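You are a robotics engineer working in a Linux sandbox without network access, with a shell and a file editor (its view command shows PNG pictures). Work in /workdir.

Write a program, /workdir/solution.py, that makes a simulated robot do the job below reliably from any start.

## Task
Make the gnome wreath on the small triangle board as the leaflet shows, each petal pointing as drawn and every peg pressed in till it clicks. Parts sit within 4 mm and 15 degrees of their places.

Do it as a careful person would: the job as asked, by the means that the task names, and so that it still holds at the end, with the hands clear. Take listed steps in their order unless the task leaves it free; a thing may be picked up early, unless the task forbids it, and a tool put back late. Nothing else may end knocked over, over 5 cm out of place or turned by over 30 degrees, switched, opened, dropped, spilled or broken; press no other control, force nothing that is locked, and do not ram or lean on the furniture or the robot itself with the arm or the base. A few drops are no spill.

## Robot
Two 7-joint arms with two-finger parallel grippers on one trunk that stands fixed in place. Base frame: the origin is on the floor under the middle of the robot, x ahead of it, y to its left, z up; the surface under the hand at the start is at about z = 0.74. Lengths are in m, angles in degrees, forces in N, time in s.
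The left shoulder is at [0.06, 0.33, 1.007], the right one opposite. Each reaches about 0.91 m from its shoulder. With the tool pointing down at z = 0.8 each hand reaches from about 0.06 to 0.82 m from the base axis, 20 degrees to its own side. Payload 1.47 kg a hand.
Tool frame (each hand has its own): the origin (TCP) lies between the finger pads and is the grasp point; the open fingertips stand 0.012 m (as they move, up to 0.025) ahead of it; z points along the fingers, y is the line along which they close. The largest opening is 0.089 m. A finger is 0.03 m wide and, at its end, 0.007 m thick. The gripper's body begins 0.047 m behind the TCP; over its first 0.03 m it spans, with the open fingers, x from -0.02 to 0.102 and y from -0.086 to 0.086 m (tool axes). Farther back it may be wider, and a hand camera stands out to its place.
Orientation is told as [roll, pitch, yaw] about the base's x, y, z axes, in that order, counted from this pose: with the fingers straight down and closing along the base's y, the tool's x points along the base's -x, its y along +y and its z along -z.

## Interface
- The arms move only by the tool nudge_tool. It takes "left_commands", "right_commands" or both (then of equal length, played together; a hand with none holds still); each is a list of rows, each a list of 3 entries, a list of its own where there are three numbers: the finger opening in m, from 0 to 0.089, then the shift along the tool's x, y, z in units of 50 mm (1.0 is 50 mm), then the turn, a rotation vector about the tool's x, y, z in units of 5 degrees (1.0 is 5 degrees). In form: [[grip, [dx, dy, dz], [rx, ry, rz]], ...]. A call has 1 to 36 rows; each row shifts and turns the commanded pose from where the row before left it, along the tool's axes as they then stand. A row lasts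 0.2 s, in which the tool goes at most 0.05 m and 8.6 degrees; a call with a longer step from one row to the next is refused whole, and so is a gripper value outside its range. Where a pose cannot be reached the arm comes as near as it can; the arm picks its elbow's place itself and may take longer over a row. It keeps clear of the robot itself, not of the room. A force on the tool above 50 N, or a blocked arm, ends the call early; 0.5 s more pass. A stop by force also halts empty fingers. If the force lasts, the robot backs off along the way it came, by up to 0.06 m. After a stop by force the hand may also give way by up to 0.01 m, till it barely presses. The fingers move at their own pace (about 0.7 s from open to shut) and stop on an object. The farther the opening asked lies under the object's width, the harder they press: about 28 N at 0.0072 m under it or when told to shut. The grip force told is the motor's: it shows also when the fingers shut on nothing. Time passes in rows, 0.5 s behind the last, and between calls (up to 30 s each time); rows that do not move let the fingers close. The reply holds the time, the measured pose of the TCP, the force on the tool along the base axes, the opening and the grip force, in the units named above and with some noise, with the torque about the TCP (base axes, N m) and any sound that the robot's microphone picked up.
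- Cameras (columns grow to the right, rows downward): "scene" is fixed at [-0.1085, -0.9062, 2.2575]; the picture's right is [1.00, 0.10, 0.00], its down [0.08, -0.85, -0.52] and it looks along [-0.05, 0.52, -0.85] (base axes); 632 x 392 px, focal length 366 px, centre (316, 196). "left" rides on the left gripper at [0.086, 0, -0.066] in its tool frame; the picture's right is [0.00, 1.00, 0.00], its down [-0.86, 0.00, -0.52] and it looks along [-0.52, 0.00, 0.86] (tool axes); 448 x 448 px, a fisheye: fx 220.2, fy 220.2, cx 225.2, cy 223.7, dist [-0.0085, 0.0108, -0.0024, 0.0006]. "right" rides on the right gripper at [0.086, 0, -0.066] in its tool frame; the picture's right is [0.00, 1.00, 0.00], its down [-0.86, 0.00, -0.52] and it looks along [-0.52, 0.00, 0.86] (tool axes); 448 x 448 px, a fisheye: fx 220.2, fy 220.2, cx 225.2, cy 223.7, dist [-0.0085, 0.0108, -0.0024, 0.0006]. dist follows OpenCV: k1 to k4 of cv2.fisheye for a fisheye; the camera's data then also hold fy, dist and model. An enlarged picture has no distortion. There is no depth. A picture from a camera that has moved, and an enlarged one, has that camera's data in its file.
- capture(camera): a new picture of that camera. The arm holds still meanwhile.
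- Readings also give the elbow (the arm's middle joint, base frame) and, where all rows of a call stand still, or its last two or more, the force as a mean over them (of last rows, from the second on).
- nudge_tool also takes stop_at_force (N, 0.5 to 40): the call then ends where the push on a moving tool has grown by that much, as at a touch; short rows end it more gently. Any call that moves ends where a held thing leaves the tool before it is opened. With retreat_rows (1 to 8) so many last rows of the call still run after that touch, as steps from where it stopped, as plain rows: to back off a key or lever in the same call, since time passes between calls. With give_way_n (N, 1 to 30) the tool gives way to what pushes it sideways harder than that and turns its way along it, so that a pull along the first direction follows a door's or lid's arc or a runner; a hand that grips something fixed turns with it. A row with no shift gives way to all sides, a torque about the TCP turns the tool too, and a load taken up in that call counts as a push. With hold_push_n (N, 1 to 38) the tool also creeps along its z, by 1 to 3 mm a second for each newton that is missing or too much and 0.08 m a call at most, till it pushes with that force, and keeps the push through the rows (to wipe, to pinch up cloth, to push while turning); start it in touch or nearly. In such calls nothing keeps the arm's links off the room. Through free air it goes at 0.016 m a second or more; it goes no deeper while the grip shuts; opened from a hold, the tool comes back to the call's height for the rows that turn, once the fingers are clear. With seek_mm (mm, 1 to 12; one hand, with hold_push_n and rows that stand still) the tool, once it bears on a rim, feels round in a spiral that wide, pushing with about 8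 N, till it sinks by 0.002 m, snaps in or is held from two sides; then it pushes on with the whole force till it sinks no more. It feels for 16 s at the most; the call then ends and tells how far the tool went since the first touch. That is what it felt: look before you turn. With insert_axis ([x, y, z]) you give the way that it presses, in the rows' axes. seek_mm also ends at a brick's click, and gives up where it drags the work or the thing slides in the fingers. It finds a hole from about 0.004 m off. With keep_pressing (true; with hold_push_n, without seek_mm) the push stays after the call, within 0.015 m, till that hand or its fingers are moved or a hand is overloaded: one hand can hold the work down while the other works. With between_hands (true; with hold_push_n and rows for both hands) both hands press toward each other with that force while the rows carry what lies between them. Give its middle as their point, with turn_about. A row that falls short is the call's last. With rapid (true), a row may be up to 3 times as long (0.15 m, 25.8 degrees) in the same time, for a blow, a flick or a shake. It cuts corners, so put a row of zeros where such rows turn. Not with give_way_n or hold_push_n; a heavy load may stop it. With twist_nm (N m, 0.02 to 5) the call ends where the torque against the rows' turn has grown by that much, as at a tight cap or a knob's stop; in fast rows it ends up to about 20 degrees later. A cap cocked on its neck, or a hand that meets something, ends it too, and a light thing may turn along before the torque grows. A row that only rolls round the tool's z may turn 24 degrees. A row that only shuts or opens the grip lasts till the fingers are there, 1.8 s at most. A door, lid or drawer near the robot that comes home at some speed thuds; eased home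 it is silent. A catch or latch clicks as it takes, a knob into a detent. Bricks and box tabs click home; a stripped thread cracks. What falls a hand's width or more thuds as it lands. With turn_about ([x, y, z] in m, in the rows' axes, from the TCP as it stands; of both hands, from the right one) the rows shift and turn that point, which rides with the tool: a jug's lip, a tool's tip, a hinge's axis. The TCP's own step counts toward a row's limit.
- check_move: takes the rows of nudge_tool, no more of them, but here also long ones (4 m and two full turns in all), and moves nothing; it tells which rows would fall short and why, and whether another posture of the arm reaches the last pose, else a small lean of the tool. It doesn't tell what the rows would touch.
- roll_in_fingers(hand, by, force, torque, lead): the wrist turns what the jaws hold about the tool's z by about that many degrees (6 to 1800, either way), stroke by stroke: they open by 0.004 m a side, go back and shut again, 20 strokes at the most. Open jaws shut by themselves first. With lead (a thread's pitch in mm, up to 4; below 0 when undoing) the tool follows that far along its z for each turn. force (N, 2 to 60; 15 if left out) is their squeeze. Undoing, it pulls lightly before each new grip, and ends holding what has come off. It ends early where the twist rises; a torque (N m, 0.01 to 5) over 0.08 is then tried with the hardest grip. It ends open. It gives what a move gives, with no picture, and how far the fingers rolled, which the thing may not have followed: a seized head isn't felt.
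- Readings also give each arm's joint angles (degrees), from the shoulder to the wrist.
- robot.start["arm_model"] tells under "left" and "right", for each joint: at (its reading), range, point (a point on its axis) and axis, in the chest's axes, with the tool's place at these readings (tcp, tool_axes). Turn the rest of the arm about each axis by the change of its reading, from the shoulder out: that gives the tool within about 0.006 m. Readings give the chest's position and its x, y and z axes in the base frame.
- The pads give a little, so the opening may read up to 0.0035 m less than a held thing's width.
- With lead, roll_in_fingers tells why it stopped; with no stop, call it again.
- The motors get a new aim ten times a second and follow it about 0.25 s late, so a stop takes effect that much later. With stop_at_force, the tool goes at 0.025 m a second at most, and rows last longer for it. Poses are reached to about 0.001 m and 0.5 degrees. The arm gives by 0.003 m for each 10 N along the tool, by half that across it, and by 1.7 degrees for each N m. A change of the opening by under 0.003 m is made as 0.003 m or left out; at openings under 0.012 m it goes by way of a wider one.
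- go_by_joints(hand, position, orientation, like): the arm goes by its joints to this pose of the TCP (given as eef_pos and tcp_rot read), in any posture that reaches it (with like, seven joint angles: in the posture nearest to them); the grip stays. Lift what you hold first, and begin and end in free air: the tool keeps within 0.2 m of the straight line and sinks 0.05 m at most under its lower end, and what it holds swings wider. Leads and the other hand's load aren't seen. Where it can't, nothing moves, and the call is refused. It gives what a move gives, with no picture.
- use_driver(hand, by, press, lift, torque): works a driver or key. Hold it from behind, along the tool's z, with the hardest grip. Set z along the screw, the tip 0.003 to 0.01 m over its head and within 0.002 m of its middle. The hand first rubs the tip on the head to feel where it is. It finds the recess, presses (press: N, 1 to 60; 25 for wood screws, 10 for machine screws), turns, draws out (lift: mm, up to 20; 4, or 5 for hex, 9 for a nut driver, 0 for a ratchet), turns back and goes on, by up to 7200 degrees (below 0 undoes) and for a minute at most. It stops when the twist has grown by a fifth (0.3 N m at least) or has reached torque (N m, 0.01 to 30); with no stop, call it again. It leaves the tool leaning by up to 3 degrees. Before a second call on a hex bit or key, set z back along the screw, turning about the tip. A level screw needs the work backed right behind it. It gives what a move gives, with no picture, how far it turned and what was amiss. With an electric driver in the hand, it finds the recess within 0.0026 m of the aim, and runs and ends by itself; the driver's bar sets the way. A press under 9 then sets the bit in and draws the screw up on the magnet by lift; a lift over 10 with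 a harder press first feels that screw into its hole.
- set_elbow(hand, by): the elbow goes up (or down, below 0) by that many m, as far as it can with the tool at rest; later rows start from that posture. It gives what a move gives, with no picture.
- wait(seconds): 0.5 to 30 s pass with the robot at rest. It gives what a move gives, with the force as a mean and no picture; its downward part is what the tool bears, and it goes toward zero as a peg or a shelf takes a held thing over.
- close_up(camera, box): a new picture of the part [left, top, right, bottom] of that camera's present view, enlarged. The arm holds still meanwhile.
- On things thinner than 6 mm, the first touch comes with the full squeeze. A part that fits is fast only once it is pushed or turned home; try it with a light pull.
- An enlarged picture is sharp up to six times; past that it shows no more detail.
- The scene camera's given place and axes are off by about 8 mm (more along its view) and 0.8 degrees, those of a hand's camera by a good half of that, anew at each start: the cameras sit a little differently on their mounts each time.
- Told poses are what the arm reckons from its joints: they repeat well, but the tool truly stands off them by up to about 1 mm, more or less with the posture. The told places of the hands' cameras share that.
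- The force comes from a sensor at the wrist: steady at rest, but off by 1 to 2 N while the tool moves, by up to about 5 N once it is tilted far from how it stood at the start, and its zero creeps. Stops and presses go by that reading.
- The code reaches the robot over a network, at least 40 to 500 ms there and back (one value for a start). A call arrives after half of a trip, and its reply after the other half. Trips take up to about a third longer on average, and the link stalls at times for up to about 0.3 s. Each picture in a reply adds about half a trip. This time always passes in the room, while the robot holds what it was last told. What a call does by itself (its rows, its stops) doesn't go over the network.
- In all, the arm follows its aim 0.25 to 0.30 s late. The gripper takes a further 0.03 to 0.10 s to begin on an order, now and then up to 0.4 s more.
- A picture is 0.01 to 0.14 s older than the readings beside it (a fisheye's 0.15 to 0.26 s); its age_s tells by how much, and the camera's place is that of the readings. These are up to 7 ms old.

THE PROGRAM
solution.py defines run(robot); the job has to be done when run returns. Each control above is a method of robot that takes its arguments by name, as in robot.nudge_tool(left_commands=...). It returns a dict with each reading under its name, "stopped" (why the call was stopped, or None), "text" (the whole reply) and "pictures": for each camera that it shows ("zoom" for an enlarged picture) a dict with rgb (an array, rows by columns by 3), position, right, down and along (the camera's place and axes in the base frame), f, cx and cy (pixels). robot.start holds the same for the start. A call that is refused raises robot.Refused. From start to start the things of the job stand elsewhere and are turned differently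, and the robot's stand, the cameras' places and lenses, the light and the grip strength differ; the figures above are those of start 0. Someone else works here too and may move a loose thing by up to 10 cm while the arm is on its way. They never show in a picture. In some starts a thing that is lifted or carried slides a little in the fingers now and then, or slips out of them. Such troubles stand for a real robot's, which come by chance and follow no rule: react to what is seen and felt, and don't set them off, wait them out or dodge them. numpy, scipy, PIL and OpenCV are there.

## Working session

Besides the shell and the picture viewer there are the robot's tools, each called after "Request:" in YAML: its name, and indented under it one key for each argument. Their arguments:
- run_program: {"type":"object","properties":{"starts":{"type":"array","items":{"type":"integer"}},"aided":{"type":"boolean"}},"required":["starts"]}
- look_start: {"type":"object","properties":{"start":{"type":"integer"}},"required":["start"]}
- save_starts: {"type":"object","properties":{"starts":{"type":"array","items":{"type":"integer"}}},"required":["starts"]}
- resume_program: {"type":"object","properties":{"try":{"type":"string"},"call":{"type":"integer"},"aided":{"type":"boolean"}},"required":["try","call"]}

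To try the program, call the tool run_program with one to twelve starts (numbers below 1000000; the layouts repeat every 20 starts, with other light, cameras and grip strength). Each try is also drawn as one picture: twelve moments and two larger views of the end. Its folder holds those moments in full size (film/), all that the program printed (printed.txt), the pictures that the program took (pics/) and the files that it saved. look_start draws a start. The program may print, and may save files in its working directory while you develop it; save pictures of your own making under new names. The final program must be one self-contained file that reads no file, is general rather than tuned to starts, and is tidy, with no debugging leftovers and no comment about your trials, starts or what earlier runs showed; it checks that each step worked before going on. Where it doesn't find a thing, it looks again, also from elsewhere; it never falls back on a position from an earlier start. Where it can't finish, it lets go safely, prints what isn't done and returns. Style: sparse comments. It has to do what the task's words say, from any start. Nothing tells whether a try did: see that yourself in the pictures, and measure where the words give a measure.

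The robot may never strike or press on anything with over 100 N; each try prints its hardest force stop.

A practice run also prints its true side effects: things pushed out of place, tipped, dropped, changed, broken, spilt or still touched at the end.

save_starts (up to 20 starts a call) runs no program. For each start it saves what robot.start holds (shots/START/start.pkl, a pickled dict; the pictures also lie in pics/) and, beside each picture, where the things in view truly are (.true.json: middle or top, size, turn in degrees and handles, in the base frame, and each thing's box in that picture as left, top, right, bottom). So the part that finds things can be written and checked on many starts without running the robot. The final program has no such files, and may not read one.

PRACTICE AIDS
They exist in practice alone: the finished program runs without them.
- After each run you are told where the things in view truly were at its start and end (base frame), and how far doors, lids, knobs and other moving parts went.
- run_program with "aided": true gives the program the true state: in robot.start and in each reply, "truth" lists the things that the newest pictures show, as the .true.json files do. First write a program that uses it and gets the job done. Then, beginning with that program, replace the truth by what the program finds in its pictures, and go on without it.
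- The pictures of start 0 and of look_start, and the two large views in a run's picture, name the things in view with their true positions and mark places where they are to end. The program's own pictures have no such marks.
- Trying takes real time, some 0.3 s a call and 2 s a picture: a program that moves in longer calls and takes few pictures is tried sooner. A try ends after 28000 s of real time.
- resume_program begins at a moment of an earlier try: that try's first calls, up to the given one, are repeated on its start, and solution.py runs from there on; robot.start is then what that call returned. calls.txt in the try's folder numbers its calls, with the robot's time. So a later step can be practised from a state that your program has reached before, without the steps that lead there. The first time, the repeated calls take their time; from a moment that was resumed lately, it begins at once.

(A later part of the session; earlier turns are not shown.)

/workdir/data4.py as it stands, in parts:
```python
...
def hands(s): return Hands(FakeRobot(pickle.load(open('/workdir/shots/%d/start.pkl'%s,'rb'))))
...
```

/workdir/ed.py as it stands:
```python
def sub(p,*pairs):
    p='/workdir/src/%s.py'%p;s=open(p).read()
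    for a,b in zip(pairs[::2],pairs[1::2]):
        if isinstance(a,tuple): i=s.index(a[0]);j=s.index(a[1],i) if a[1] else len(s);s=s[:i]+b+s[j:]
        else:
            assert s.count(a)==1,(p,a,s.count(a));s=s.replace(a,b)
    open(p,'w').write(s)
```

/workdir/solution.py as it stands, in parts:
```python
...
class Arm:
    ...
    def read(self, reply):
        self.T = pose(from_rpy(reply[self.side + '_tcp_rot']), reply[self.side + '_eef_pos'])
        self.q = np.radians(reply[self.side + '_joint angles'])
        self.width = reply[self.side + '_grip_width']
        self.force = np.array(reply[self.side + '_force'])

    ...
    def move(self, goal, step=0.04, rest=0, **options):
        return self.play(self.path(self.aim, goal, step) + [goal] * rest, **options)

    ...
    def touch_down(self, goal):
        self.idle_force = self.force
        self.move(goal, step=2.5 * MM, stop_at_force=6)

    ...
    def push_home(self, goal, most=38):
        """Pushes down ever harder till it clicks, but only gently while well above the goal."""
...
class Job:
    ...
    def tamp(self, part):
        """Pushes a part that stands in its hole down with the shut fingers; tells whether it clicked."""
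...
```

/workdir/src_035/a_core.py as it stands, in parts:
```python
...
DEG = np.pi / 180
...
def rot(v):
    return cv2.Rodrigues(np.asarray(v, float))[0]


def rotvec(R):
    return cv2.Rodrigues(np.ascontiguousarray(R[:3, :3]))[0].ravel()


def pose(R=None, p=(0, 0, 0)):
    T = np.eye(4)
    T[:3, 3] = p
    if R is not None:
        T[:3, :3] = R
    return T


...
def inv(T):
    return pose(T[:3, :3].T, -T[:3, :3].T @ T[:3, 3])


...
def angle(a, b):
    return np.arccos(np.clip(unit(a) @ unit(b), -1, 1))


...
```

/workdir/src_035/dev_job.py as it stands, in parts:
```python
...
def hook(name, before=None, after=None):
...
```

```bash
cd /workdir && cat src/f_models.py src/j_grasps.py src/k_plan.py
```

```text
# ---------------------------------------------------------------- the kit and its parts
# Sizes are in millimetres. The board's frame has its origin on top, between the brim's holes,
# with y toward the tip. A part's frame has its origin at the foot, with the peg along -z.

TABLE_HEIGHT = 0.74
TABLE = -22.2 * MM
PEG = 11 * MM
LEAF_ROOT, LEAF_TIP = np.array([6.5, 0, 15.1]), np.array([84.0, 0, 49.0])
LEAF_AXIS = unit(LEAF_TIP - LEAF_ROOT)
LEAF_NORMAL = np.cross(LEAF_AXIS, Y)


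def peg(x=0):
    return lathe((-11.2, 0.7), (-7.7, 3), (2, 3), sides=12, at=(x, 0))


def ball(radius, height):
    return directions(140) * radius * 1.008 + height * Z


def on_leaf(along):
    return LEAF_ROOT + along * (LEAF_TIP - LEAF_ROOT)


def petal(colour):
    sections = [(0, 7, 3), (0.22, 15.5, 3.8), (0.36, 19.5, 4.2), (0.5, 21.5, 4.1), (0.64, 20, 3.8),
                (0.78, 15.5, 2.7), (0.9, 8.6, 1.5), (1, 1.2, 0.5)]
    ring = lathe((0, 1), sides=8)
    leaf = np.vstack([on_leaf(along) + ring[:, :1] * wide * Y + ring[:, 1:2] * thick * LEAF_NORMAL
                      for along, wide, thick in sections])
    return Solid(lathe((0, 8.5), (22.6, 8.5)), leaf, peg(), contrasts=[colour, colour, WHITE])


def snowflake():
    arm = box((-2.7, 2.7), (0, 24), (0.8, 3.6))
    twigs = [box((-1.9, 1.9), (0, 7.4), (0.8, 3.6)) @ rot(Z * side).T + 15 * Y for side in (-1, 1)]
    blue = [piece @ rot(Z * k * 60 * DEG).T for k in range(6) for piece in [arm] + twigs]
    knob = lathe((1, 7.3), (10.5, 7.3), (14, 6.3), (16.8, 3.6), (17.8, 0.1))
    return Solid(*blue, knob, peg(), contrasts=[BLUE] * 18 + [WHITE] * 2)


BRIM = (np.vstack([box((-82.5, 82.5), (-12, 12), (35, 34)), box((-83.5, 83.5), (-15.5, 15.5), (6, 30)),
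                   box((-79, 79), (-12, 12), (0, 1))]), peg(-40), peg(40))
BRIM_BODY, BRIM_PEGS = Solid(BRIM[0]), Solid(*BRIM[1:])

SOLIDS = {
    'white petal': petal(WHITE),
    'red petal': petal(RED),
    'brim': Solid(*BRIM),
    'nose': Solid(ball(20.8, 20.5), peg(), contrasts=[PEACH, WHITE]),
    'pompom': Solid(ball(19.4, 24), lathe((0, 6), (10, 6)), peg()),
    'snowflake': snowflake(),
}

TOPS = {'white petal': 22.6, 'red petal': 22.6, 'brim': 35, 'nose': 41.3, 'pompom': 43.4, 'snowflake': 17.8}


def seat(x, y, z=0, turn=0):
    return pose(rot(Z * turn * DEG), np.array([x, y, z]) * MM)


def row(turn, *spots):
    return [seat(side * x, y, turn=turn) for x, y in spots for side in ((1, -1) if x else (1,))]


# The leaflet's steps, in their order.
STEPS = [
    ('white petal', row(-90, (0, -146), (44, -134), (88, -121))),
    ('white petal', row(-90, (22, -94), (66, -81))),
    ('brim', [seat(0, 0)]),
    ('nose', [seat(0, -43)]),
    ('white petal', row(-90, (54, -41))),
    ('red petal', row(90, (23, 75))),
    ('red petal', row(90, (0, 35), (46, 35))),
    ('pompom', [seat(0, 182)]),
    ('snowflake', [seat(0, 0, 35)]),
]
PLACES = [(kind, place) for kind, places in STEPS for place in places]

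HOLES = np.array([T[:3, 3] for kind, T in PLACES if kind not in ('brim', 'snowflake')] + [X * 0.04, X * -0.04])

HOLDERS = (
    [('white petal', seat(x, -259.8, 1, -90)) for x in range(-135, 136, 54)]
    + [('white petal', seat(x, -366.8, 1, -90)) for x in range(-108, 109, 54)]
    + [('red petal', seat(x, 336, 1, 90)) for x in range(-120, 121, 60)]
    + [('brim', seat(55, 270.5, 1)), ('nose', seat(-105, 270.5, 1)),
       ('pompom', seat(-110, 193, 1)), ('snowflake', seat(110, 193, 1))])

HOLDER_HOLES = np.array([apply(T, X * x) for kind, T in HOLDERS for x in ((-0.04, 0.04) if kind == 'brim' else (0,))])

BOARD = Solid(np.vstack([lathe((-13, 10), (0, 10), at=corner)
                         for corner in ((118, -150.6), (-118, -150.6), (7, 188), (-7, 188))]))

TRAY = Solid(box((-164.5, 164.5), (-451, 428), (-22, -13)))

RACKS = Solid(
    box((-148, 148), (-273, -247), (-13, 1)), box((-148, 148), (-304, -298), (-13, 27.7)),
    box((-121, 121), (-380, -354), (-13, 1)), box((-121, 121), (-410.8, -404.8), (-13, 27.7)),
    box((-133, 133), (322.3, 348.3), (-13, 1)), box((-133, 133), (373.2, 379.2), (-13, 27.7)),
    box((-127, 126), (257, 283), (-13, 1)),
    box((-123, -97), (179.5, 205.5), (-13, 1)), box((97, 123), (179.5, 205.5), (-13, 1)), contrasts=[BROWN] * 9)

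# The leaflet leans back from its foot; the hands keep out of all the room under it.
LEAFLET_SLOPE = 60 * DEG
LEAFLET = Solid(np.vstack([box((0, 1), (-210, 210), [0]), box((148, 149), (-210, 210), [257])]))
LEAFLET_ROOM = Solid(np.vstack([box((-8, 400), (-214, 214), [0]), box([141], (-214, 214), [258])]))

# The least share of its outline and of its colour that the pictures must show of a part.
EVIDENCE = {'white petal': (0.4, 0.5), 'red petal': (0.4, 0.6), 'brim': (0.45, 0.7), 'nose': (0.3, 0.7),
            'pompom': (0.24, 0.6), 'snowflake': (0.3, 0.4)}


def has_colour(kind, tones):
    red, yellow = tones[..., 1], tones[..., 2]
    if kind == 'red petal':
        return red > 0.7
    if kind == 'snowflake':
        return (red < -0.08) & (yellow < -0.04)
    if kind == 'nose':
        return (red > 0.12) & (red < 0.6) & (red - yellow > -0.07)
    return (np.abs(red) < 0.13) & (np.abs(yellow) < 0.2)


# ---------------------------------------------------------------- grasps

# G is the tool's pose in the part's frame. Passes counts the hand-overs before it can be pressed in.
# A part pivots under a hard push unless the grasp is firm.
Grasp = namedtuple('Grasp', 'G width opening depth passes cost firm')

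BALLS = ('nose', 'pompom')
SYMMETRY = {'brim': 2, 'snowflake': 6, 'nose': 24, 'pompom': 24}


def spins(kind):
    return turned(Z, np.linspace(0, 360, SYMMETRY.get(kind, 1), endpoint=False), 0 * Z)


PINCH = 0.018 * Z

# Tilts of a grasp that the closing fingers take out again, shallower reaches and sidesteps, with their costs.
SKEWS = list(zip(turned(X, (0, -16, 16, -32, 32), PINCH), (0, 1.2, 1.2, 4, 4)))
SHORTFALLS = [(0, 0), (3.5 * MM, 2), (7 * MM, 5)]
SIDESTEPS = [(0, 0), (-9 * MM, 2.5), (9 * MM, 2.5)]


def variants(part, grasp):
    """Tool poses that give much the same grasp of the part, with their costs."""
    loose = part.state == 'loose'
    skews = SKEWS[:1 if part.kind in BALLS else 5 if loose else 3]
    shortfalls = [(back, cost) for back, cost in SHORTFALLS[:3 if loose else 1] if back <= grasp.depth]
    sidesteps = SIDESTEPS[:3 if loose and part.kind not in BALLS and grasp.passes else 1]
    return [(part.T @ grasp.G @ skew @ shift([aside, 0, -back]), first + second + third)
            for (skew, first), (back, second), (aside, third) in product(skews, shortfalls, sidesteps)]


def grips(point, approach, closing, depth, width, passes, cost, firm=True):
    """Grasps whose fingertips reach depth past the point, either way round, opened wide or just enough."""
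    origin = np.array(point) * MM + approach * (depth * MM - fingertip(width * MM))
    return [Grasp(pose(np.array([np.cross(side, approach), side, approach]).T, origin),
                  width * MM, (width + play) * MM, depth * MM, passes, cost + extra, firm)
            for side in (closing, -closing) for play, extra in ((17, 0), (10, 1))]


def peg_grips():
    return [grasp for turn in range(0, 180, 30) for grasp in grips((0, 0, -5), Z, heading(turn * DEG), 3.5, 8, 1, 7)]


def petal_grips():
    found = peg_grips() + grips((2.5, 0, 14), -Z, Y, 8, 25, 0, 3, firm=False)
    for x, pitch, cost in ((-4.5, 0, 0), (-4.5, 20, 1), (-3, 40, 2)):
        found += grips((x, 0, 14), rot(-Y * pitch * DEG) @ -Z, Y, 8, 17, 0, cost)
    for pitch in (70, 100, 130, 155, 180, 205, 225):
        found += grips((-1, 0, 6), rot(-Y * pitch * DEG) @ -Z, Y, 6, 17, 2, 0)
    for turn in range(-30, 211, 20):
        for along, depth, cost in ((0.55, 10, 0), (0.55, 4, 1.5), (0.4, 9, 1), (0.68, 8, 0.7)):
            found += grips(on_leaf(along), rot(LEAF_NORMAL * turn * DEG) @ Y, LEAF_NORMAL, depth, 8, 1,
                           cost + 2 * (abs(turn - 90) > 100))
    return found


def ball_grips(radius, height):
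    found = []
    for pitch in range(0, 166, 15):
        approach = rot(Y * pitch * DEG) @ -Z
        for roll in (0, -35, 35) if pitch else (0,):
            for depth, cost in ((10, 0), (6, 0.7)):
                found += grips(height * Z, approach, rot(approach * roll * DEG) @ Y, depth, 2 * radius,
                               int(pitch > 60), cost + abs(roll) / 35)
    return found


def brim_grips():
    found = []
    for x in (0, -35, 35, -65, 65):
        for pitch in (0, -25, 25):
            cost, R = abs(x) / 40 + abs(pitch) / 25, rot(Y * pitch * DEG)
            found += grips((x, 0, 17.5), R @ -Z, Y, 7, 31, int(abs(x) > 40), cost)
            found += grips((x, 0, 17.5), R @ Z, Y, 7, 31, 1, cost)
            if abs(x) != 35:
                found += grips((x, 0, 17.5), rot(Z * pitch * DEG) @ Y, Z, 7, 35, 1, cost)
    return found


def snowflake_grips():
    knob = [grasp for turn in (0, 30) for grasp in grips((0, 0, 5.5), -Z, heading(turn * DEG), 0, 14.6, 0, 0)]
    return knob + peg_grips() + grips((0, 11, 2.2), -Y, Z, 0, 4, 2, 0)


GRASPS = {'white petal': petal_grips(), 'red petal': petal_grips(), 'brim': brim_grips(),
          'nose': ball_grips(20.8, 20.5), 'pompom': ball_grips(19.4, 24), 'snowflake': snowflake_grips()}


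# ---------------------------------------------------------------- planning
# A cost of one is a small drawback; an infinite cost rules a choice out.

PASS_COST = 4.0
HOVER = shift(0.08 * Z)
PUSH = 0.04


def cheapest(options, rate, limit=np.inf):
    """The best of some (least cost, option) pairs under the limit, given a slow rating of what else each costs."""
    best = limit, None
    for least, option in sorted(options, key=lambda pair: pair[0]):
        if least >= best[0]:
            break
        extra, choice = rate(option, best[0] - least)
        if least + extra < best[0] - 1e-6:
            best = least + extra, choice
    return best


def sparse(points, middle):
    """All the points close to the middle, and ever fewer farther out."""
    chance = np.random.default_rng(0).random(len(points))
    return points[chance * ((points - middle) ** 2).sum(1) ** 1.5 < 0.055 ** 3]


def crowding(tool, widths, points, least):
    """The cost of how close the hand comes to the points."""
    gap = min(gripper(width).distance(apply(inv(tool), points)).min() for width in widths) / MM
    return np.inf if gap < least else 0.6 * max(4 - gap, 0) + 2 * max(0.5 - gap, 0)


def tilt(tool):
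    return angle(tool[:3, 2], -Z)


def clash(kind, given, width, taken):
    """The cost of how close two hands on one part come. Balls are too small for two."""
    if kind in BALLS or angle(given.G[:3, 2], taken.G[:3, 2]) < 65 * DEG:
        return np.inf
    holding, opened = (sparse(apply(given.G, gripper(w).skin), SOLIDS[kind].middle)
                       for w in (width, given.width + 10 * MM))
    shut = 0.6 * taken.width
    return max(crowding(taken.G, [taken.opening, shut], holding, least=0.5), crowding(taken.G, [shut], opened, least=0))


@lru_cache(maxsize=None)
def usual_clash(kind, first, second):
    given, taken = GRASPS[kind][first], GRASPS[kind][second]
    return min(clash(kind, given, 0.7 * given.width, taken._replace(G=spin @ taken.G)) for spin in spins(kind))


def starting_anew(grasp):
    """The cost of setting the part down and picking it up again."""
    return 13 + tilt(grasp.G) / (45 * DEG)


class Planner:
    """Plans for a part of this kind that is to fill the place, or with no place only to be moved."""

    def __init__(self, hands, scene, kind, place=None, failures=()):
        self.hands, self.scene, self.kind, self.failures = hands, scene, kind, failures
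        self.seat = None if place is None else scene.board @ place
        self.onward = lru_cache(maxsize=None)(self.cost_onward)

    @cached_property
    def around_seat(self):
        return self.surroundings(self.seat[:3, 3])

    def surroundings(self, middle, without=None):
        table = np.mgrid[-0.25:0.25:0.004, -0.25:0.25:0.004, 0:1].reshape(3, -1).T + [*middle[:2], self.scene.table]
        skins = [apply(T, solid.skin) for solid, T in self.scene.things(middle, 0.2, without)]
        return sparse(np.vstack([table] + skins), middle)

    def seating(self, arm, grasp):
        """The cost of pressing the part in from this grasp, and the tool's pose for it."""
        if grasp.passes or tilt(self.seat @ grasp.G) > 62 * DEG:
            return np.inf, None

        def rate(tool, limit):
            sunk = shift(-4 * MM * Z) @ tool if self.kind in BALLS else tool
            cost = crowding(sunk, (grasp.width, grasp.width + 9 * MM), self.around_seat, least=-1)
            if cost < limit:
                cost += max(arm.strain(tool), arm.strain(HOVER @ tool))
            return cost + self.failures.count(arm) ** 2, tool

        return cheapest([((tilt(self.seat @ grasp.G) / (30 * DEG)) ** 2 + 0.5 * (k > 0), self.seat @ spin @ grasp.G)
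                         for k, spin in enumerate(spins(self.kind))], rate)

    def cost_onward(self, arm, index, passes=2):
        """What follows once the arm has this grasp costs so much more than its least count of hand-overs."""
        if self.seat is None:
            return 0
        grasps = GRASPS[self.kind]

        def rate(taken, limit):
            cost = self.onward(arm.other, taken, passes - 1)
            return cost + (usual_clash(self.kind, index, taken) if cost < limit else 0), None

        options = [(PASS_COST * (1 + taken.passes) + taken.cost, k)
                   for k, taken in enumerate(grasps) if taken.passes < passes]
        limit = min(self.seating(arm, grasps[index])[0], starting_anew(grasps[index]))
        return cheapest([] if self.kind in BALLS else options, rate, limit)[0] - PASS_COST * grasps[index].passes

    def seat_is_free(self):
        return any(self.onward(arm, k, 0) < 10
                   for k, grasp in enumerate(GRASPS[self.kind]) if not grasp.passes for arm in self.hands)

    def rank(self, part, parts):
        """Loose parts go first, above all from the wreath's room, unless racked ones hem them in."""
        if part.state == 'racked':
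            return 0
        racked = [(other.kind, other.T) for other in parts if other.state == 'racked']
        if self.scene.gap_to(part, self.scene.wreath()) < 0.02:
            return -20 - 2 * part.examined
        return (6 if racked and self.scene.gap_to(part, racked) < 0.03 else -14) - 2 * part.examined

    def choices(self, part):
        """All grasps of the part with their least costs; those that failed before cost more."""
        for index, grasp in enumerate(GRASPS[self.kind]):
            for spin in spins(self.kind):
                G = spin @ grasp.G
                doubt = sum(2.5 * np.exp(-np.abs(G - miss).sum()) + 0.5 * (G[:3, 2] @ miss[:3, 2] > 0.9)
                            for miss in part.misses)
                yield grasp.cost + doubt + PASS_COST * grasp.passes, index, grasp._replace(G=G)

    def pick(self, parts):
        """The best part to take, with the arm, the grasp and the tool's pose."""
        options, around = [], {}
        for part in parts:
            rank = self.rank(part, parts)
            for cost, index, grasp in self.choices(part):
                options += [(rank + cost + extra + (tilt(tool) / (35 * DEG)) ** 2, (part, index, grasp, tool))
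                            for tool, extra in variants(part, grasp) if tilt(tool) < 62 * DEG
                            and apply(tool, gripper(grasp.opening).corners)[:, 2].min() > self.scene.table - 2 * MM]

        def rate(option, limit):
            part, index, grasp, tool = option
            if part not in around:
                way, catches = self.scene.way_out(part)
                around[part] = self.surroundings(part.middle, part), 5.0 * catches + 2 * (way[2] < 1)
            points, cost = around[part]
            cost += crowding(tool, (grasp.opening, 0.7 * grasp.width), points, least=-1.5)
            if cost >= limit:
                return cost, None
            hand = gripper(grasp.opening)
            cost += 0.6 * min(hand.distance(apply(inv(tool) @ part.T, part.solid.skin)).min() / MM, 0) ** 2
            cost += min(0.02 * (hand.distance(apply(inv(tool), self.scene.clutter)) < 0).sum(), 3)
            extra, arm = self.best_arm(part, index, tool, limit - cost)
            return cost + extra, (part, arm, grasp, tool)

        return cheapest(options, rate)

    def best_arm(self, part, index, tool, limit):
        def across_body(arm):
            far = max(-arm.sign * part.middle[1], -arm.sign * (tool[1, 3] - 0.2 * tool[1, 2]), 0)
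            return far * (5 + 30 * far)

        def rate(arm, limit):
            cost = max(arm.strain(tool), arm.strain(tool @ shift(-0.07 * Z)))
            return cost + (self.onward(arm, index) if cost < limit else 0), arm

        return cheapest([(across_body(arm), arm) for arm in self.hands], rate, limit)

    def pushing(self, part):
        """Where to lower the shut fingertips beside the part, and the heading in which to push it to more room."""
        scene, chance = self.scene, np.random.default_rng(self.hands.calls)
        things, around = scene.things(part.middle, 0.12, part), self.surroundings(part.middle, part)
        skin = apply(part.T, part.solid.skin)

        def rate(option, _):
            spot, yaw = option
            tool, way = pose(tool_rotation(yaw), spot + (fingertip(0) - 5 * MM) * Z), PUSH * heading(yaw)
            while gripper(0).distance(apply(inv(tool), skin)).min() < 3 * MM:
                tool = shift(-way / 10) @ tool
            cost = max(crowding(shift(share * way) @ tool, [0], around, least=-np.inf) for share in (0, 0.5, 1))
            pushed = [shift(share * way) @ part.T for share in (0.3, 0.6, 0.9)]
            cost += max(scene.overlap(part.solid, T, things) for T in pushed) / MM
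            room = min(solid.distance(apply(inv(T), skin + way)).min() for solid, T in things if solid is not TRAY)
            return cost + 200 * max(0.025 - room, 0), (apply(tool, fingertip(0) * Z), yaw)

        options = zip(chance.choice(skin, 200), chance.uniform(-np.pi, np.pi, 200))
        return cheapest([(150 * abs(np.cross(heading(yaw), spot - part.middle)[2]) + 80 * spot[2], (spot, yaw))
                         for spot, yaw in options], rate)[1]

    def free_spot(self, arm):
        """A tool pose clear of all things and of the places to be filled. Small parts stay on the tray."""
        scene = self.scene
        things = [(BOARD, scene.board)] + scene.leaflet + bodies(part for part in scene.parts if part is not arm.part)
        things += [(SOLIDS[kind], T) for kind, T in scene.wreath()]
        taken = cKDTree(np.vstack([scene.clutter] + [apply(T, solid.skin) for solid, T in things])[:, :2])
        spots = list(product((-0.125, 0.125), (0.07, 0.1, 0.13)))
        if self.kind not in (*BALLS, 'snowflake'):
            spots += [(0.23, y) for y in np.arange(-0.45, 0.46, 0.03)]
        R = tool_rotation(arm.sign * 90 * DEG)
        if self.kind in BALLS:
            lowering = between(-R @ arm.grasp.G[2, :3], -Z)
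            R = rot(unit(lowering) * np.clip(np.linalg.norm(lowering) - 55 * DEG, 0, 35 * DEG)) @ R

        def option(x, y):
            spot, near_edge = apply(scene.kit, [x, y, TABLE + 0.025]), x < 0
            return 2 * near_edge + 100 * max(0.1 - taken.query(spot[:2])[0], 0), pose(R, spot)

        return cheapest([option(*spot) for spot in spots], lambda tool, _: (arm.strain(HOVER @ tool), tool))[1]

    def meeting(self, giver, given, taken):
        """The cost and the part's pose at which both arms hold it with ease."""
        solid, apart = SOLIDS[self.kind], unit(given.G[:3, 2] - taken.G[:3, 2]) * giver.sign
        along = unit(np.cross(apart, np.cross(given.G[:3, 2] + taken.G[:3, 2] + 1e-3 * given.G[:3, 0], apart)))
        level = np.array([np.cross(apart, along), -apart, -along])
        hands = np.vstack([apply(grasp.G @ shift(-back * Z), gripper(grasp.opening).corners)
                           for grasp in (given, taken) for back in (0, 0.17)] + [solid.corners])

        def rate(T, limit):
            rise = self.scene.rise_over(apply(T, hands))
            T = shift(rise * Z) @ T
            cost = 10 * (rise - self.scene.table - 0.14) + giver.strain(T @ given.G)
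            for back in (0, 0.15):
                cost += giver.other.strain(T @ taken.G @ shift(-back * Z)) / 2 if cost < limit else 0
            return cost, T

        def option(pitch, yaw):
            T = pose(rot(Z * yaw * DEG) @ rot(Y * pitch * DEG) @ level, self.scene.meeting_point) @ shift(-solid.middle)
            return sum((tilt(T @ grasp.G) / (90 * DEG)) ** 4 / 2 for grasp in (given, taken)) + 0.3 * (yaw != 0), T

        return cheapest([option(pitch, yaw) for pitch in range(0, 360, 30) for yaw in (0, -25, 25)], rate)

    def hand_over(self, giver, limit):
        """The other arm's best grasp of the part that the giver holds, and the part's pose for it."""
        def rate(option, limit):
            index, grasp = option
            cost = clash(self.kind, giver.grasp, giver.width, grasp)
            if cost < limit:
                cost += self.onward(giver.other, index)
            if cost >= limit:
                return np.inf, None
            strain, T = self.meeting(giver, giver.grasp, grasp)
            return cost + strain, (grasp, T)

        options = [(PASS_COST + cost, (index, grasp)) for cost, index, grasp in self.choices(giver.part)]
        return cheapest(options, rate, limit)[1]
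```

```bash
cd /workdir && cat runs/037_start81/printed.txt | head -30; cat ed.py; cat t63.py; grep -n "petal'" src/[a-l]_*.py; cat src/i_scene.py | sed -n 1,110p
```

```text
twist 0 10 False F [-0.2  0.2  0.1] before 0.7 (0.59) after 0.2 (0.62) clicks 1 1
twist 12 10 False F [-3.2  2.8 10.2] before 0.7 (0.60) after 0.8 (0.60) clicks 1 1
twist 12 -10 False F [-3.2  2.9 10.2] before 0.6 (0.61) after 0.9 (0.59) clicks 1 1
twist 0 8 False F [ 0.  -0.1  0.7] before -5.2 (0.66) after 1.7 (0.55) clicks 1 1
twist 0 -8 False F [-0.3 -0.2  0.8] before -0.9 (0.58) after -5.5 (0.61) clicks 1 1
twist 0 8 True F [ 0.  -0.8  5.5] before -5.4 (0.64) after 2.8 (0.62) clicks 2 2
#208 Not pressed in: 5 x white petal, 4 x white petal, 1 x brim, 1 x nose, 2 x white petal, 2 x
def sub(p,*pairs):
    p='/workdir/src/%s.py'%p;s=open(p).read()
    for a,b in zip(pairs[::2],pairs[1::2]):
        if isinstance(a,tuple): i=s.index(a[0]);j=s.index(a[1],i) if a[1] else len(s);s=s[:i]+b+s[j:]
        else:
            assert s.count(a)==1,(p,a,s.count(a));s=s.replace(a,b)
    open(p,'w').write(s)
# yaw of the seated petals in the dev 'final' views, with how they were pressed
exec(open('data5.py').read())
import sys,re,glob
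for d in sys.argv[1:]:
    f=open('runs/%s/rec.pkl'%d,'rb');R=None
    while True:
        try: r=pickle.load(f)
        except Exception: break
        if r['tag']=='final': R=r
    if R is None: continue
    r=_un(R);sc=scene_of(r['scene']);vs=r['views'];log=open('runs/%s/log.txt'%d).read().split('=== FILL')[1:];out=[]
    for p in sc.having('placed'):
        if 'petal' not in p.kind: continue
        xy=apply(inv(sc.board),p.T[:3,3])[:2]/MM
        fit=best_fit(p.solid,[p.T@pose(rot(Z*a*DEG)) for a in (-6,0,6)],vs,sc.things(p.middle,.1,p),freedom=(.02,.02,0,0,0,1,0),pivot=p.T[:3,3])
        yaw=rotvec(inv(p.T)@fit.T)[2]/DEG
        L=[l for l in log if np.allclose(eval(re.search(r'\[.*\]',l).group())[:2],xy,atol=1) and 'petal' in l[:16]][-1]
        t=re.findall(r'TAMP.*\n(?:   #.*\n)*LAST \S+ (\[.*?\]) mm \[.*, (\S+)\] deg',L)
        if abs(yaw)>2.5 or t: out.append('%d,%d:%+.0f%s'%(*xy.round(),yaw,'(t%s)'%t[-1][1] if t else '')+('?' if fit.score<.3 else ''))
    print(d[:3],d[9:],' '.join(out),flush=True)
src/f_models.py:49:    'white petal': petal(WHITE),
src/f_models.py:50:    'red petal': petal(RED),
src/f_models.py:57:TOPS = {'white petal': 22.6, 'red petal': 22.6, 'brim': 35, 'nose': 41.3, 'pompom': 43.4, 'snowflake': 17.8}
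src/f_models.py:70:    ('white petal', row(-90, (0, -146), (44, -134), (88, -121))),
src/f_models.py:71:    ('white petal', row(-90, (22, -94), (66, -81))),
src/f_models.py:74:    ('white petal', row(-90, (54, -41))),
src/f_models.py:75:    ('red petal', row(90, (23, 75))),
src/f_models.py:76:    ('red petal', row(90, (0, 35), (46, 35))),
src/f_models.py:85:    [('white petal', seat(x, -259.8, 1, -90)) for x in range(-135, 136, 54)]
src/f_models.py:86:    + [('white petal', seat(x, -366.8, 1, -90)) for x in range(-108, 109, 54)]
src/f_models.py:87:    + [('red petal', seat(x, 336, 1, 90)) for x in range(-120, 121, 60)]
src/f_models.py:111:EVIDENCE = {'white petal': (0.4, 0.5), 'red petal': (0.4, 0.6), 'brim': (0.45, 0.7), 'nose': (0.3, 0.7),
src/f_models.py:117:    if kind == 'red petal':
src/i_scene.py:14:    if 'petal' in kind:
src/i_scene.py:189:        score = max(fit.score, fit.trace - 0.11) if kind == 'white petal' else fit.score
src/i_scene.py:197:        faint = kind != 'red petal' and BOARD.distance(apply(inv(self.board), [middle]) * [1, 1, 0])[0] < 0.01
src/j_grasps.py:88:GRASPS = {'white petal': petal_grips(), 'red petal': petal_grips(), 'brim': brim_grips(),


# ---------------------------------------------------------------- the model of the table

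def turned(axis, degrees, about):
    return [shift(about) @ pose(rot(axis * turn * DEG)) @ shift(-about) for turn in degrees]


BRIM_ROLLS = turned(X, range(0, 360, 90), Z * 0.0175)


def look_alikes(kind):
    """Changes of pose that leave the part's outline much the same."""
    if 'petal' in kind:
        middle = (LEAF_ROOT + LEAF_TIP) / 2 * MM
        return [end @ roll for end in turned(LEAF_NORMAL, (0, 180), middle)
                for roll in turned(LEAF_AXIS, range(0, 360, 60), middle)]
    if kind == 'brim':
        return [shift(X * along) @ roll for roll in BRIM_ROLLS for along in (0, -0.008, 0.008)]
    if kind == 'snowflake':
        return [flip @ spin for flip in turned(X, (0, 180), Z * 0.002)
                for spin in turned(Z, (0, 20, 40), Z * 0.002)]
    middle = SOLIDS[kind].pieces[0].mean(0)
    return [shift(middle) @ pose(rot(between(Z, way))) @ shift(-middle) for way in np.vstack([Z, directions(120)])]


class Part:
    """A part and what is known of it. Its state is 'racked', 'loose', 'held', 'dropped' or 'placed'."""

    def __init__(self, kind, T, state):
        self.kind, self.solid, self.T, self.state = kind, SOLIDS[kind], T, state
        self.examined = self.from_rack = state == 'racked'
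        self.misses, self.clicked = [], False
        self.tamps = self.tries = 0

    @property
    def middle(self):
        return apply(self.T, self.solid.middle)


def bodies(parts):
    return [(part.solid, part.T) for part in parts]


def sits(part, seat):
    """Whether the part stands in its hole as it should at this seat, pressed home or not."""
    off = inv(seat) @ part.T
    turn = min(np.linalg.norm(rotvec(off @ spin)) for spin in spins(part.kind))
    return np.linalg.norm(off[:2, 3]) < 4 * MM and abs(off[2, 3]) < 7 * MM and turn < 13 * DEG


class Scene:
    def __init__(self, board):
        self.kit = self.board = board
        self.table = board[2, 3] + TABLE
        self.parts = []
        self.leaflet = []
        self.clutter = np.zeros((0, 3))
        self.phantoms = []
        self.strictness = 1.0

    def having(self, *states):
        return [part for part in self.parts if part.state in states]

    def is_filled(self, place):
        return any(np.linalg.norm((part.T - self.board @ place)[:3, 3]) < MM for part in self.having('placed'))

    def vacancies(self):
        """The unfinished steps with their empty places."""
        steps = [(kind, [place for place in places if not self.is_filled(place)]) for kind, places in STEPS]
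        return [(kind, places) for kind, places in steps if places]

    def things(self, near, reach=0.2, without=None):
        """The solids with their poses that lie near a point."""
        parts = [part for part in self.parts if part is not without and part.state not in ('held', 'dropped')
                 and np.linalg.norm(part.middle - near) < reach + part.solid.radius]
        return [(TRAY, self.kit), (RACKS, self.kit), (BOARD, self.board)] + self.leaflet + bodies(parts)

    @property
    def screens(self):
        return [(BOARD, self.board)] + self.leaflet + bodies(part for part in self.parts if part.state != 'dropped')

    def follow(self, solid, T, views):
        return track(solid, T, views, self.screens, (8, 5, 3, 2), LEVEL)

    def follow_board(self, views, reach=0.0):
        """Finds the board anew, since it lies loose on the tray; tells whether it was made out."""
        fit = self.follow(BOARD, self.board, views)
        if fit.score < 0.5 and reach:
            offsets = np.arange(-reach, reach + MM, 0.01)
            starts = [shift([x, y, 0]) @ self.board for x, y in product(offsets, offsets)]
            fit = best_fit(BOARD, starts, views, self.screens, freedom=LEVEL)
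        if fit.score > 0.5:
            self.move_board(fit.T)
        return fit.score > 0.5

    def follow_tray(self, views, near):
        """Moves the tray and what is racked on it if the pictures show that it has slid a little."""
        fit = self.follow(RACKS, self.kit, views)
        slide = fit.T @ inv(self.kit)
        if fit.score > 0.38 and fit.merit * len(views) > 100 and np.linalg.norm(apply(slide, near) - near) > 2.5 * MM:
            self.kit = fit.T
            for part in self.having('racked'):
                part.T = slide @ part.T

    def find_kit(self, views):
        """Finds the tray and the board anew, however far they were pushed."""
        cloud = edge_cloud(views, self.kit[:2, 3] - [0.3, 0.58], self.kit[:2, 3] + [0.3, 0.58], self.table, 2 * MM)
        self.move_board(level_match([(BOARD, self.board)] + bodies(self.having('placed')), cloud))
        self.follow_board(from_above(views, self.board[:3, 3]))
```

```bash
cd /workdir && rm -rf src_036 && cp -r src src_036 && python3 - <<'E'
from ed import sub
sub('c_arm',
'''    def push_home(self, goal, most=38):
        """Pushes down ever harder till it clicks, but only gently while well above the goal."""
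        clicks = self.hands.clicks
        self.touch_down(goal)
''','''    def push_home(self, goal, most=38, turn=0):
        """Touches, turns, and pushes down ever harder till it clicks, but only gently while well above the goal."""
        clicks = self.hands.clicks
        self.touch_down(goal)
        if abs(turn) > 1.5 * DEG:
            self.move(self.aim @ pose(rot(-turn * Z)), rest=1)
''')
sub('l_job',
'''            holder.grasp = holder.grasp._replace(G=inv(fit.T))
''','''            askew = 'petal' in part.kind and angle(fit.T[:3, :3] @ holder.grasp.G[:3, 1], Y) > 3 * DEG
            holder.grasp = holder.grasp._replace(G=inv(fit.T), firm=holder.grasp.firm and not askew)
''',
'''self.hands.clicks > clicks or self.tamp(part):''','''self.hands.clicks > clicks or self.tamp(part, scene.board @ place):''',
'''    def tamp(self, part):
        """Pushes a part that stands in its hole down with the shut fingers; tells whether it clicked."""
''','''    def tamp(self, part, seat):
        """Turns a part in its hole true and pushes it down with the shut fingers; tells whether it clicked."""
''',
'''                arm.push_home(part.T @ G)
''','''                turn = rotvec(inv(part.T) @ seat)[2] if 'petal' in part.kind else 0
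                arm.push_home(part.T @ G, turn=np.clip(turn, -12 * DEG, 12 * DEG))
''',
'''if self.tamp(part) or (part.clicked''','''if self.tamp(part, scene.board @ place) or (part.clicked''',
'''                    self.tamp(part)
''','''                    self.tamp(part, T)
''')
sub('dev_job',"hook('tamp', lambda j, p: log(","hook('tamp', lambda j, p, seat: log(")
E
diff -r src_036 src; ./mk.sh dev_log dev_job; python3 -c "import ast;ast.parse(open('solution.py').read())"; awk 'length>120' src/[a-l]_*.py | grep -v '^$' | head; grep -n "def angle" -A4 src/a_core.py; grep -n "def rotvec" -A6 src/a_core.py
```

```text
diff -r src_036/c_arm.py src/c_arm.py
166,167c166,167
<     def push_home(self, goal, most=38):
<         """Pushes down ever harder till it clicks, but only gently while well above the goal."""
---
>     def push_home(self, goal, most=38, turn=0):
>         """Touches, turns, and pushes down ever harder till it clicks, but only gently while well above the goal."""
169a170,171
>         if abs(turn) > 1.5 * DEG:
>             self.move(self.aim @ pose(rot(-turn * Z)), rest=1)
diff -r src_036/dev_job.py src/dev_job.py
60c60
< hook('tamp', lambda j, p: log('TAMP', p.kind))
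---
> hook('tamp', lambda j, p, seat: log('TAMP', p.kind))
diff -r src_036/l_job.py src/l_job.py
301c301,302
<             holder.grasp = holder.grasp._replace(G=inv(fit.T))
---
>             askew = 'petal' in part.kind and angle(fit.T[:3, :3] @ holder.grasp.G[:3, 1], Y) > 3 * DEG
>             holder.grasp = holder.grasp._replace(G=inv(fit.T), firm=holder.grasp.firm and not askew)
346c347
<         if self.hands.clicks > clicks or self.tamp(part):
---
>         if self.hands.clicks > clicks or self.tamp(part, scene.board @ place):
349,350c350,351
<     def tamp(self, part):
<         """Pushes a part that stands in its hole down with the shut fingers; tells whether it clicked."""
---
>     def tamp(self, part, seat):
>         """Turns a part in its hole true and pushes it down with the shut fingers; tells whether it clicked."""
361c362,363
<                 arm.push_home(part.T @ G)
---
>                 turn = rotvec(inv(part.T) @ seat)[2] if 'petal' in part.kind else 0
>                 arm.push_home(part.T @ G, turn=np.clip(turn, -12 * DEG, 12 * DEG))
399c401
<                 if self.tamp(part) or (part.clicked and part.tamps > 1):
---
>                 if self.tamp(part, scene.board @ place) or (part.clicked and part.tamps > 1):
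441c443
<                     self.tamp(part)
---
>                     self.tamp(part, T)
74:def angle(a, b):
75-    return np.arccos(np.clip(unit(a) @ unit(b), -1, 1))
76-
77-
78-def wrap(a):
32:def rotvec(R):
33-    return cv2.Rodrigues(np.ascontiguousarray(R[:3, :3]))[0].ravel()
34-
35-
36-def pose(R=None, p=(0, 0, 0)):
37-    T = np.eye(4)
38-    T[:3, 3] = p
```

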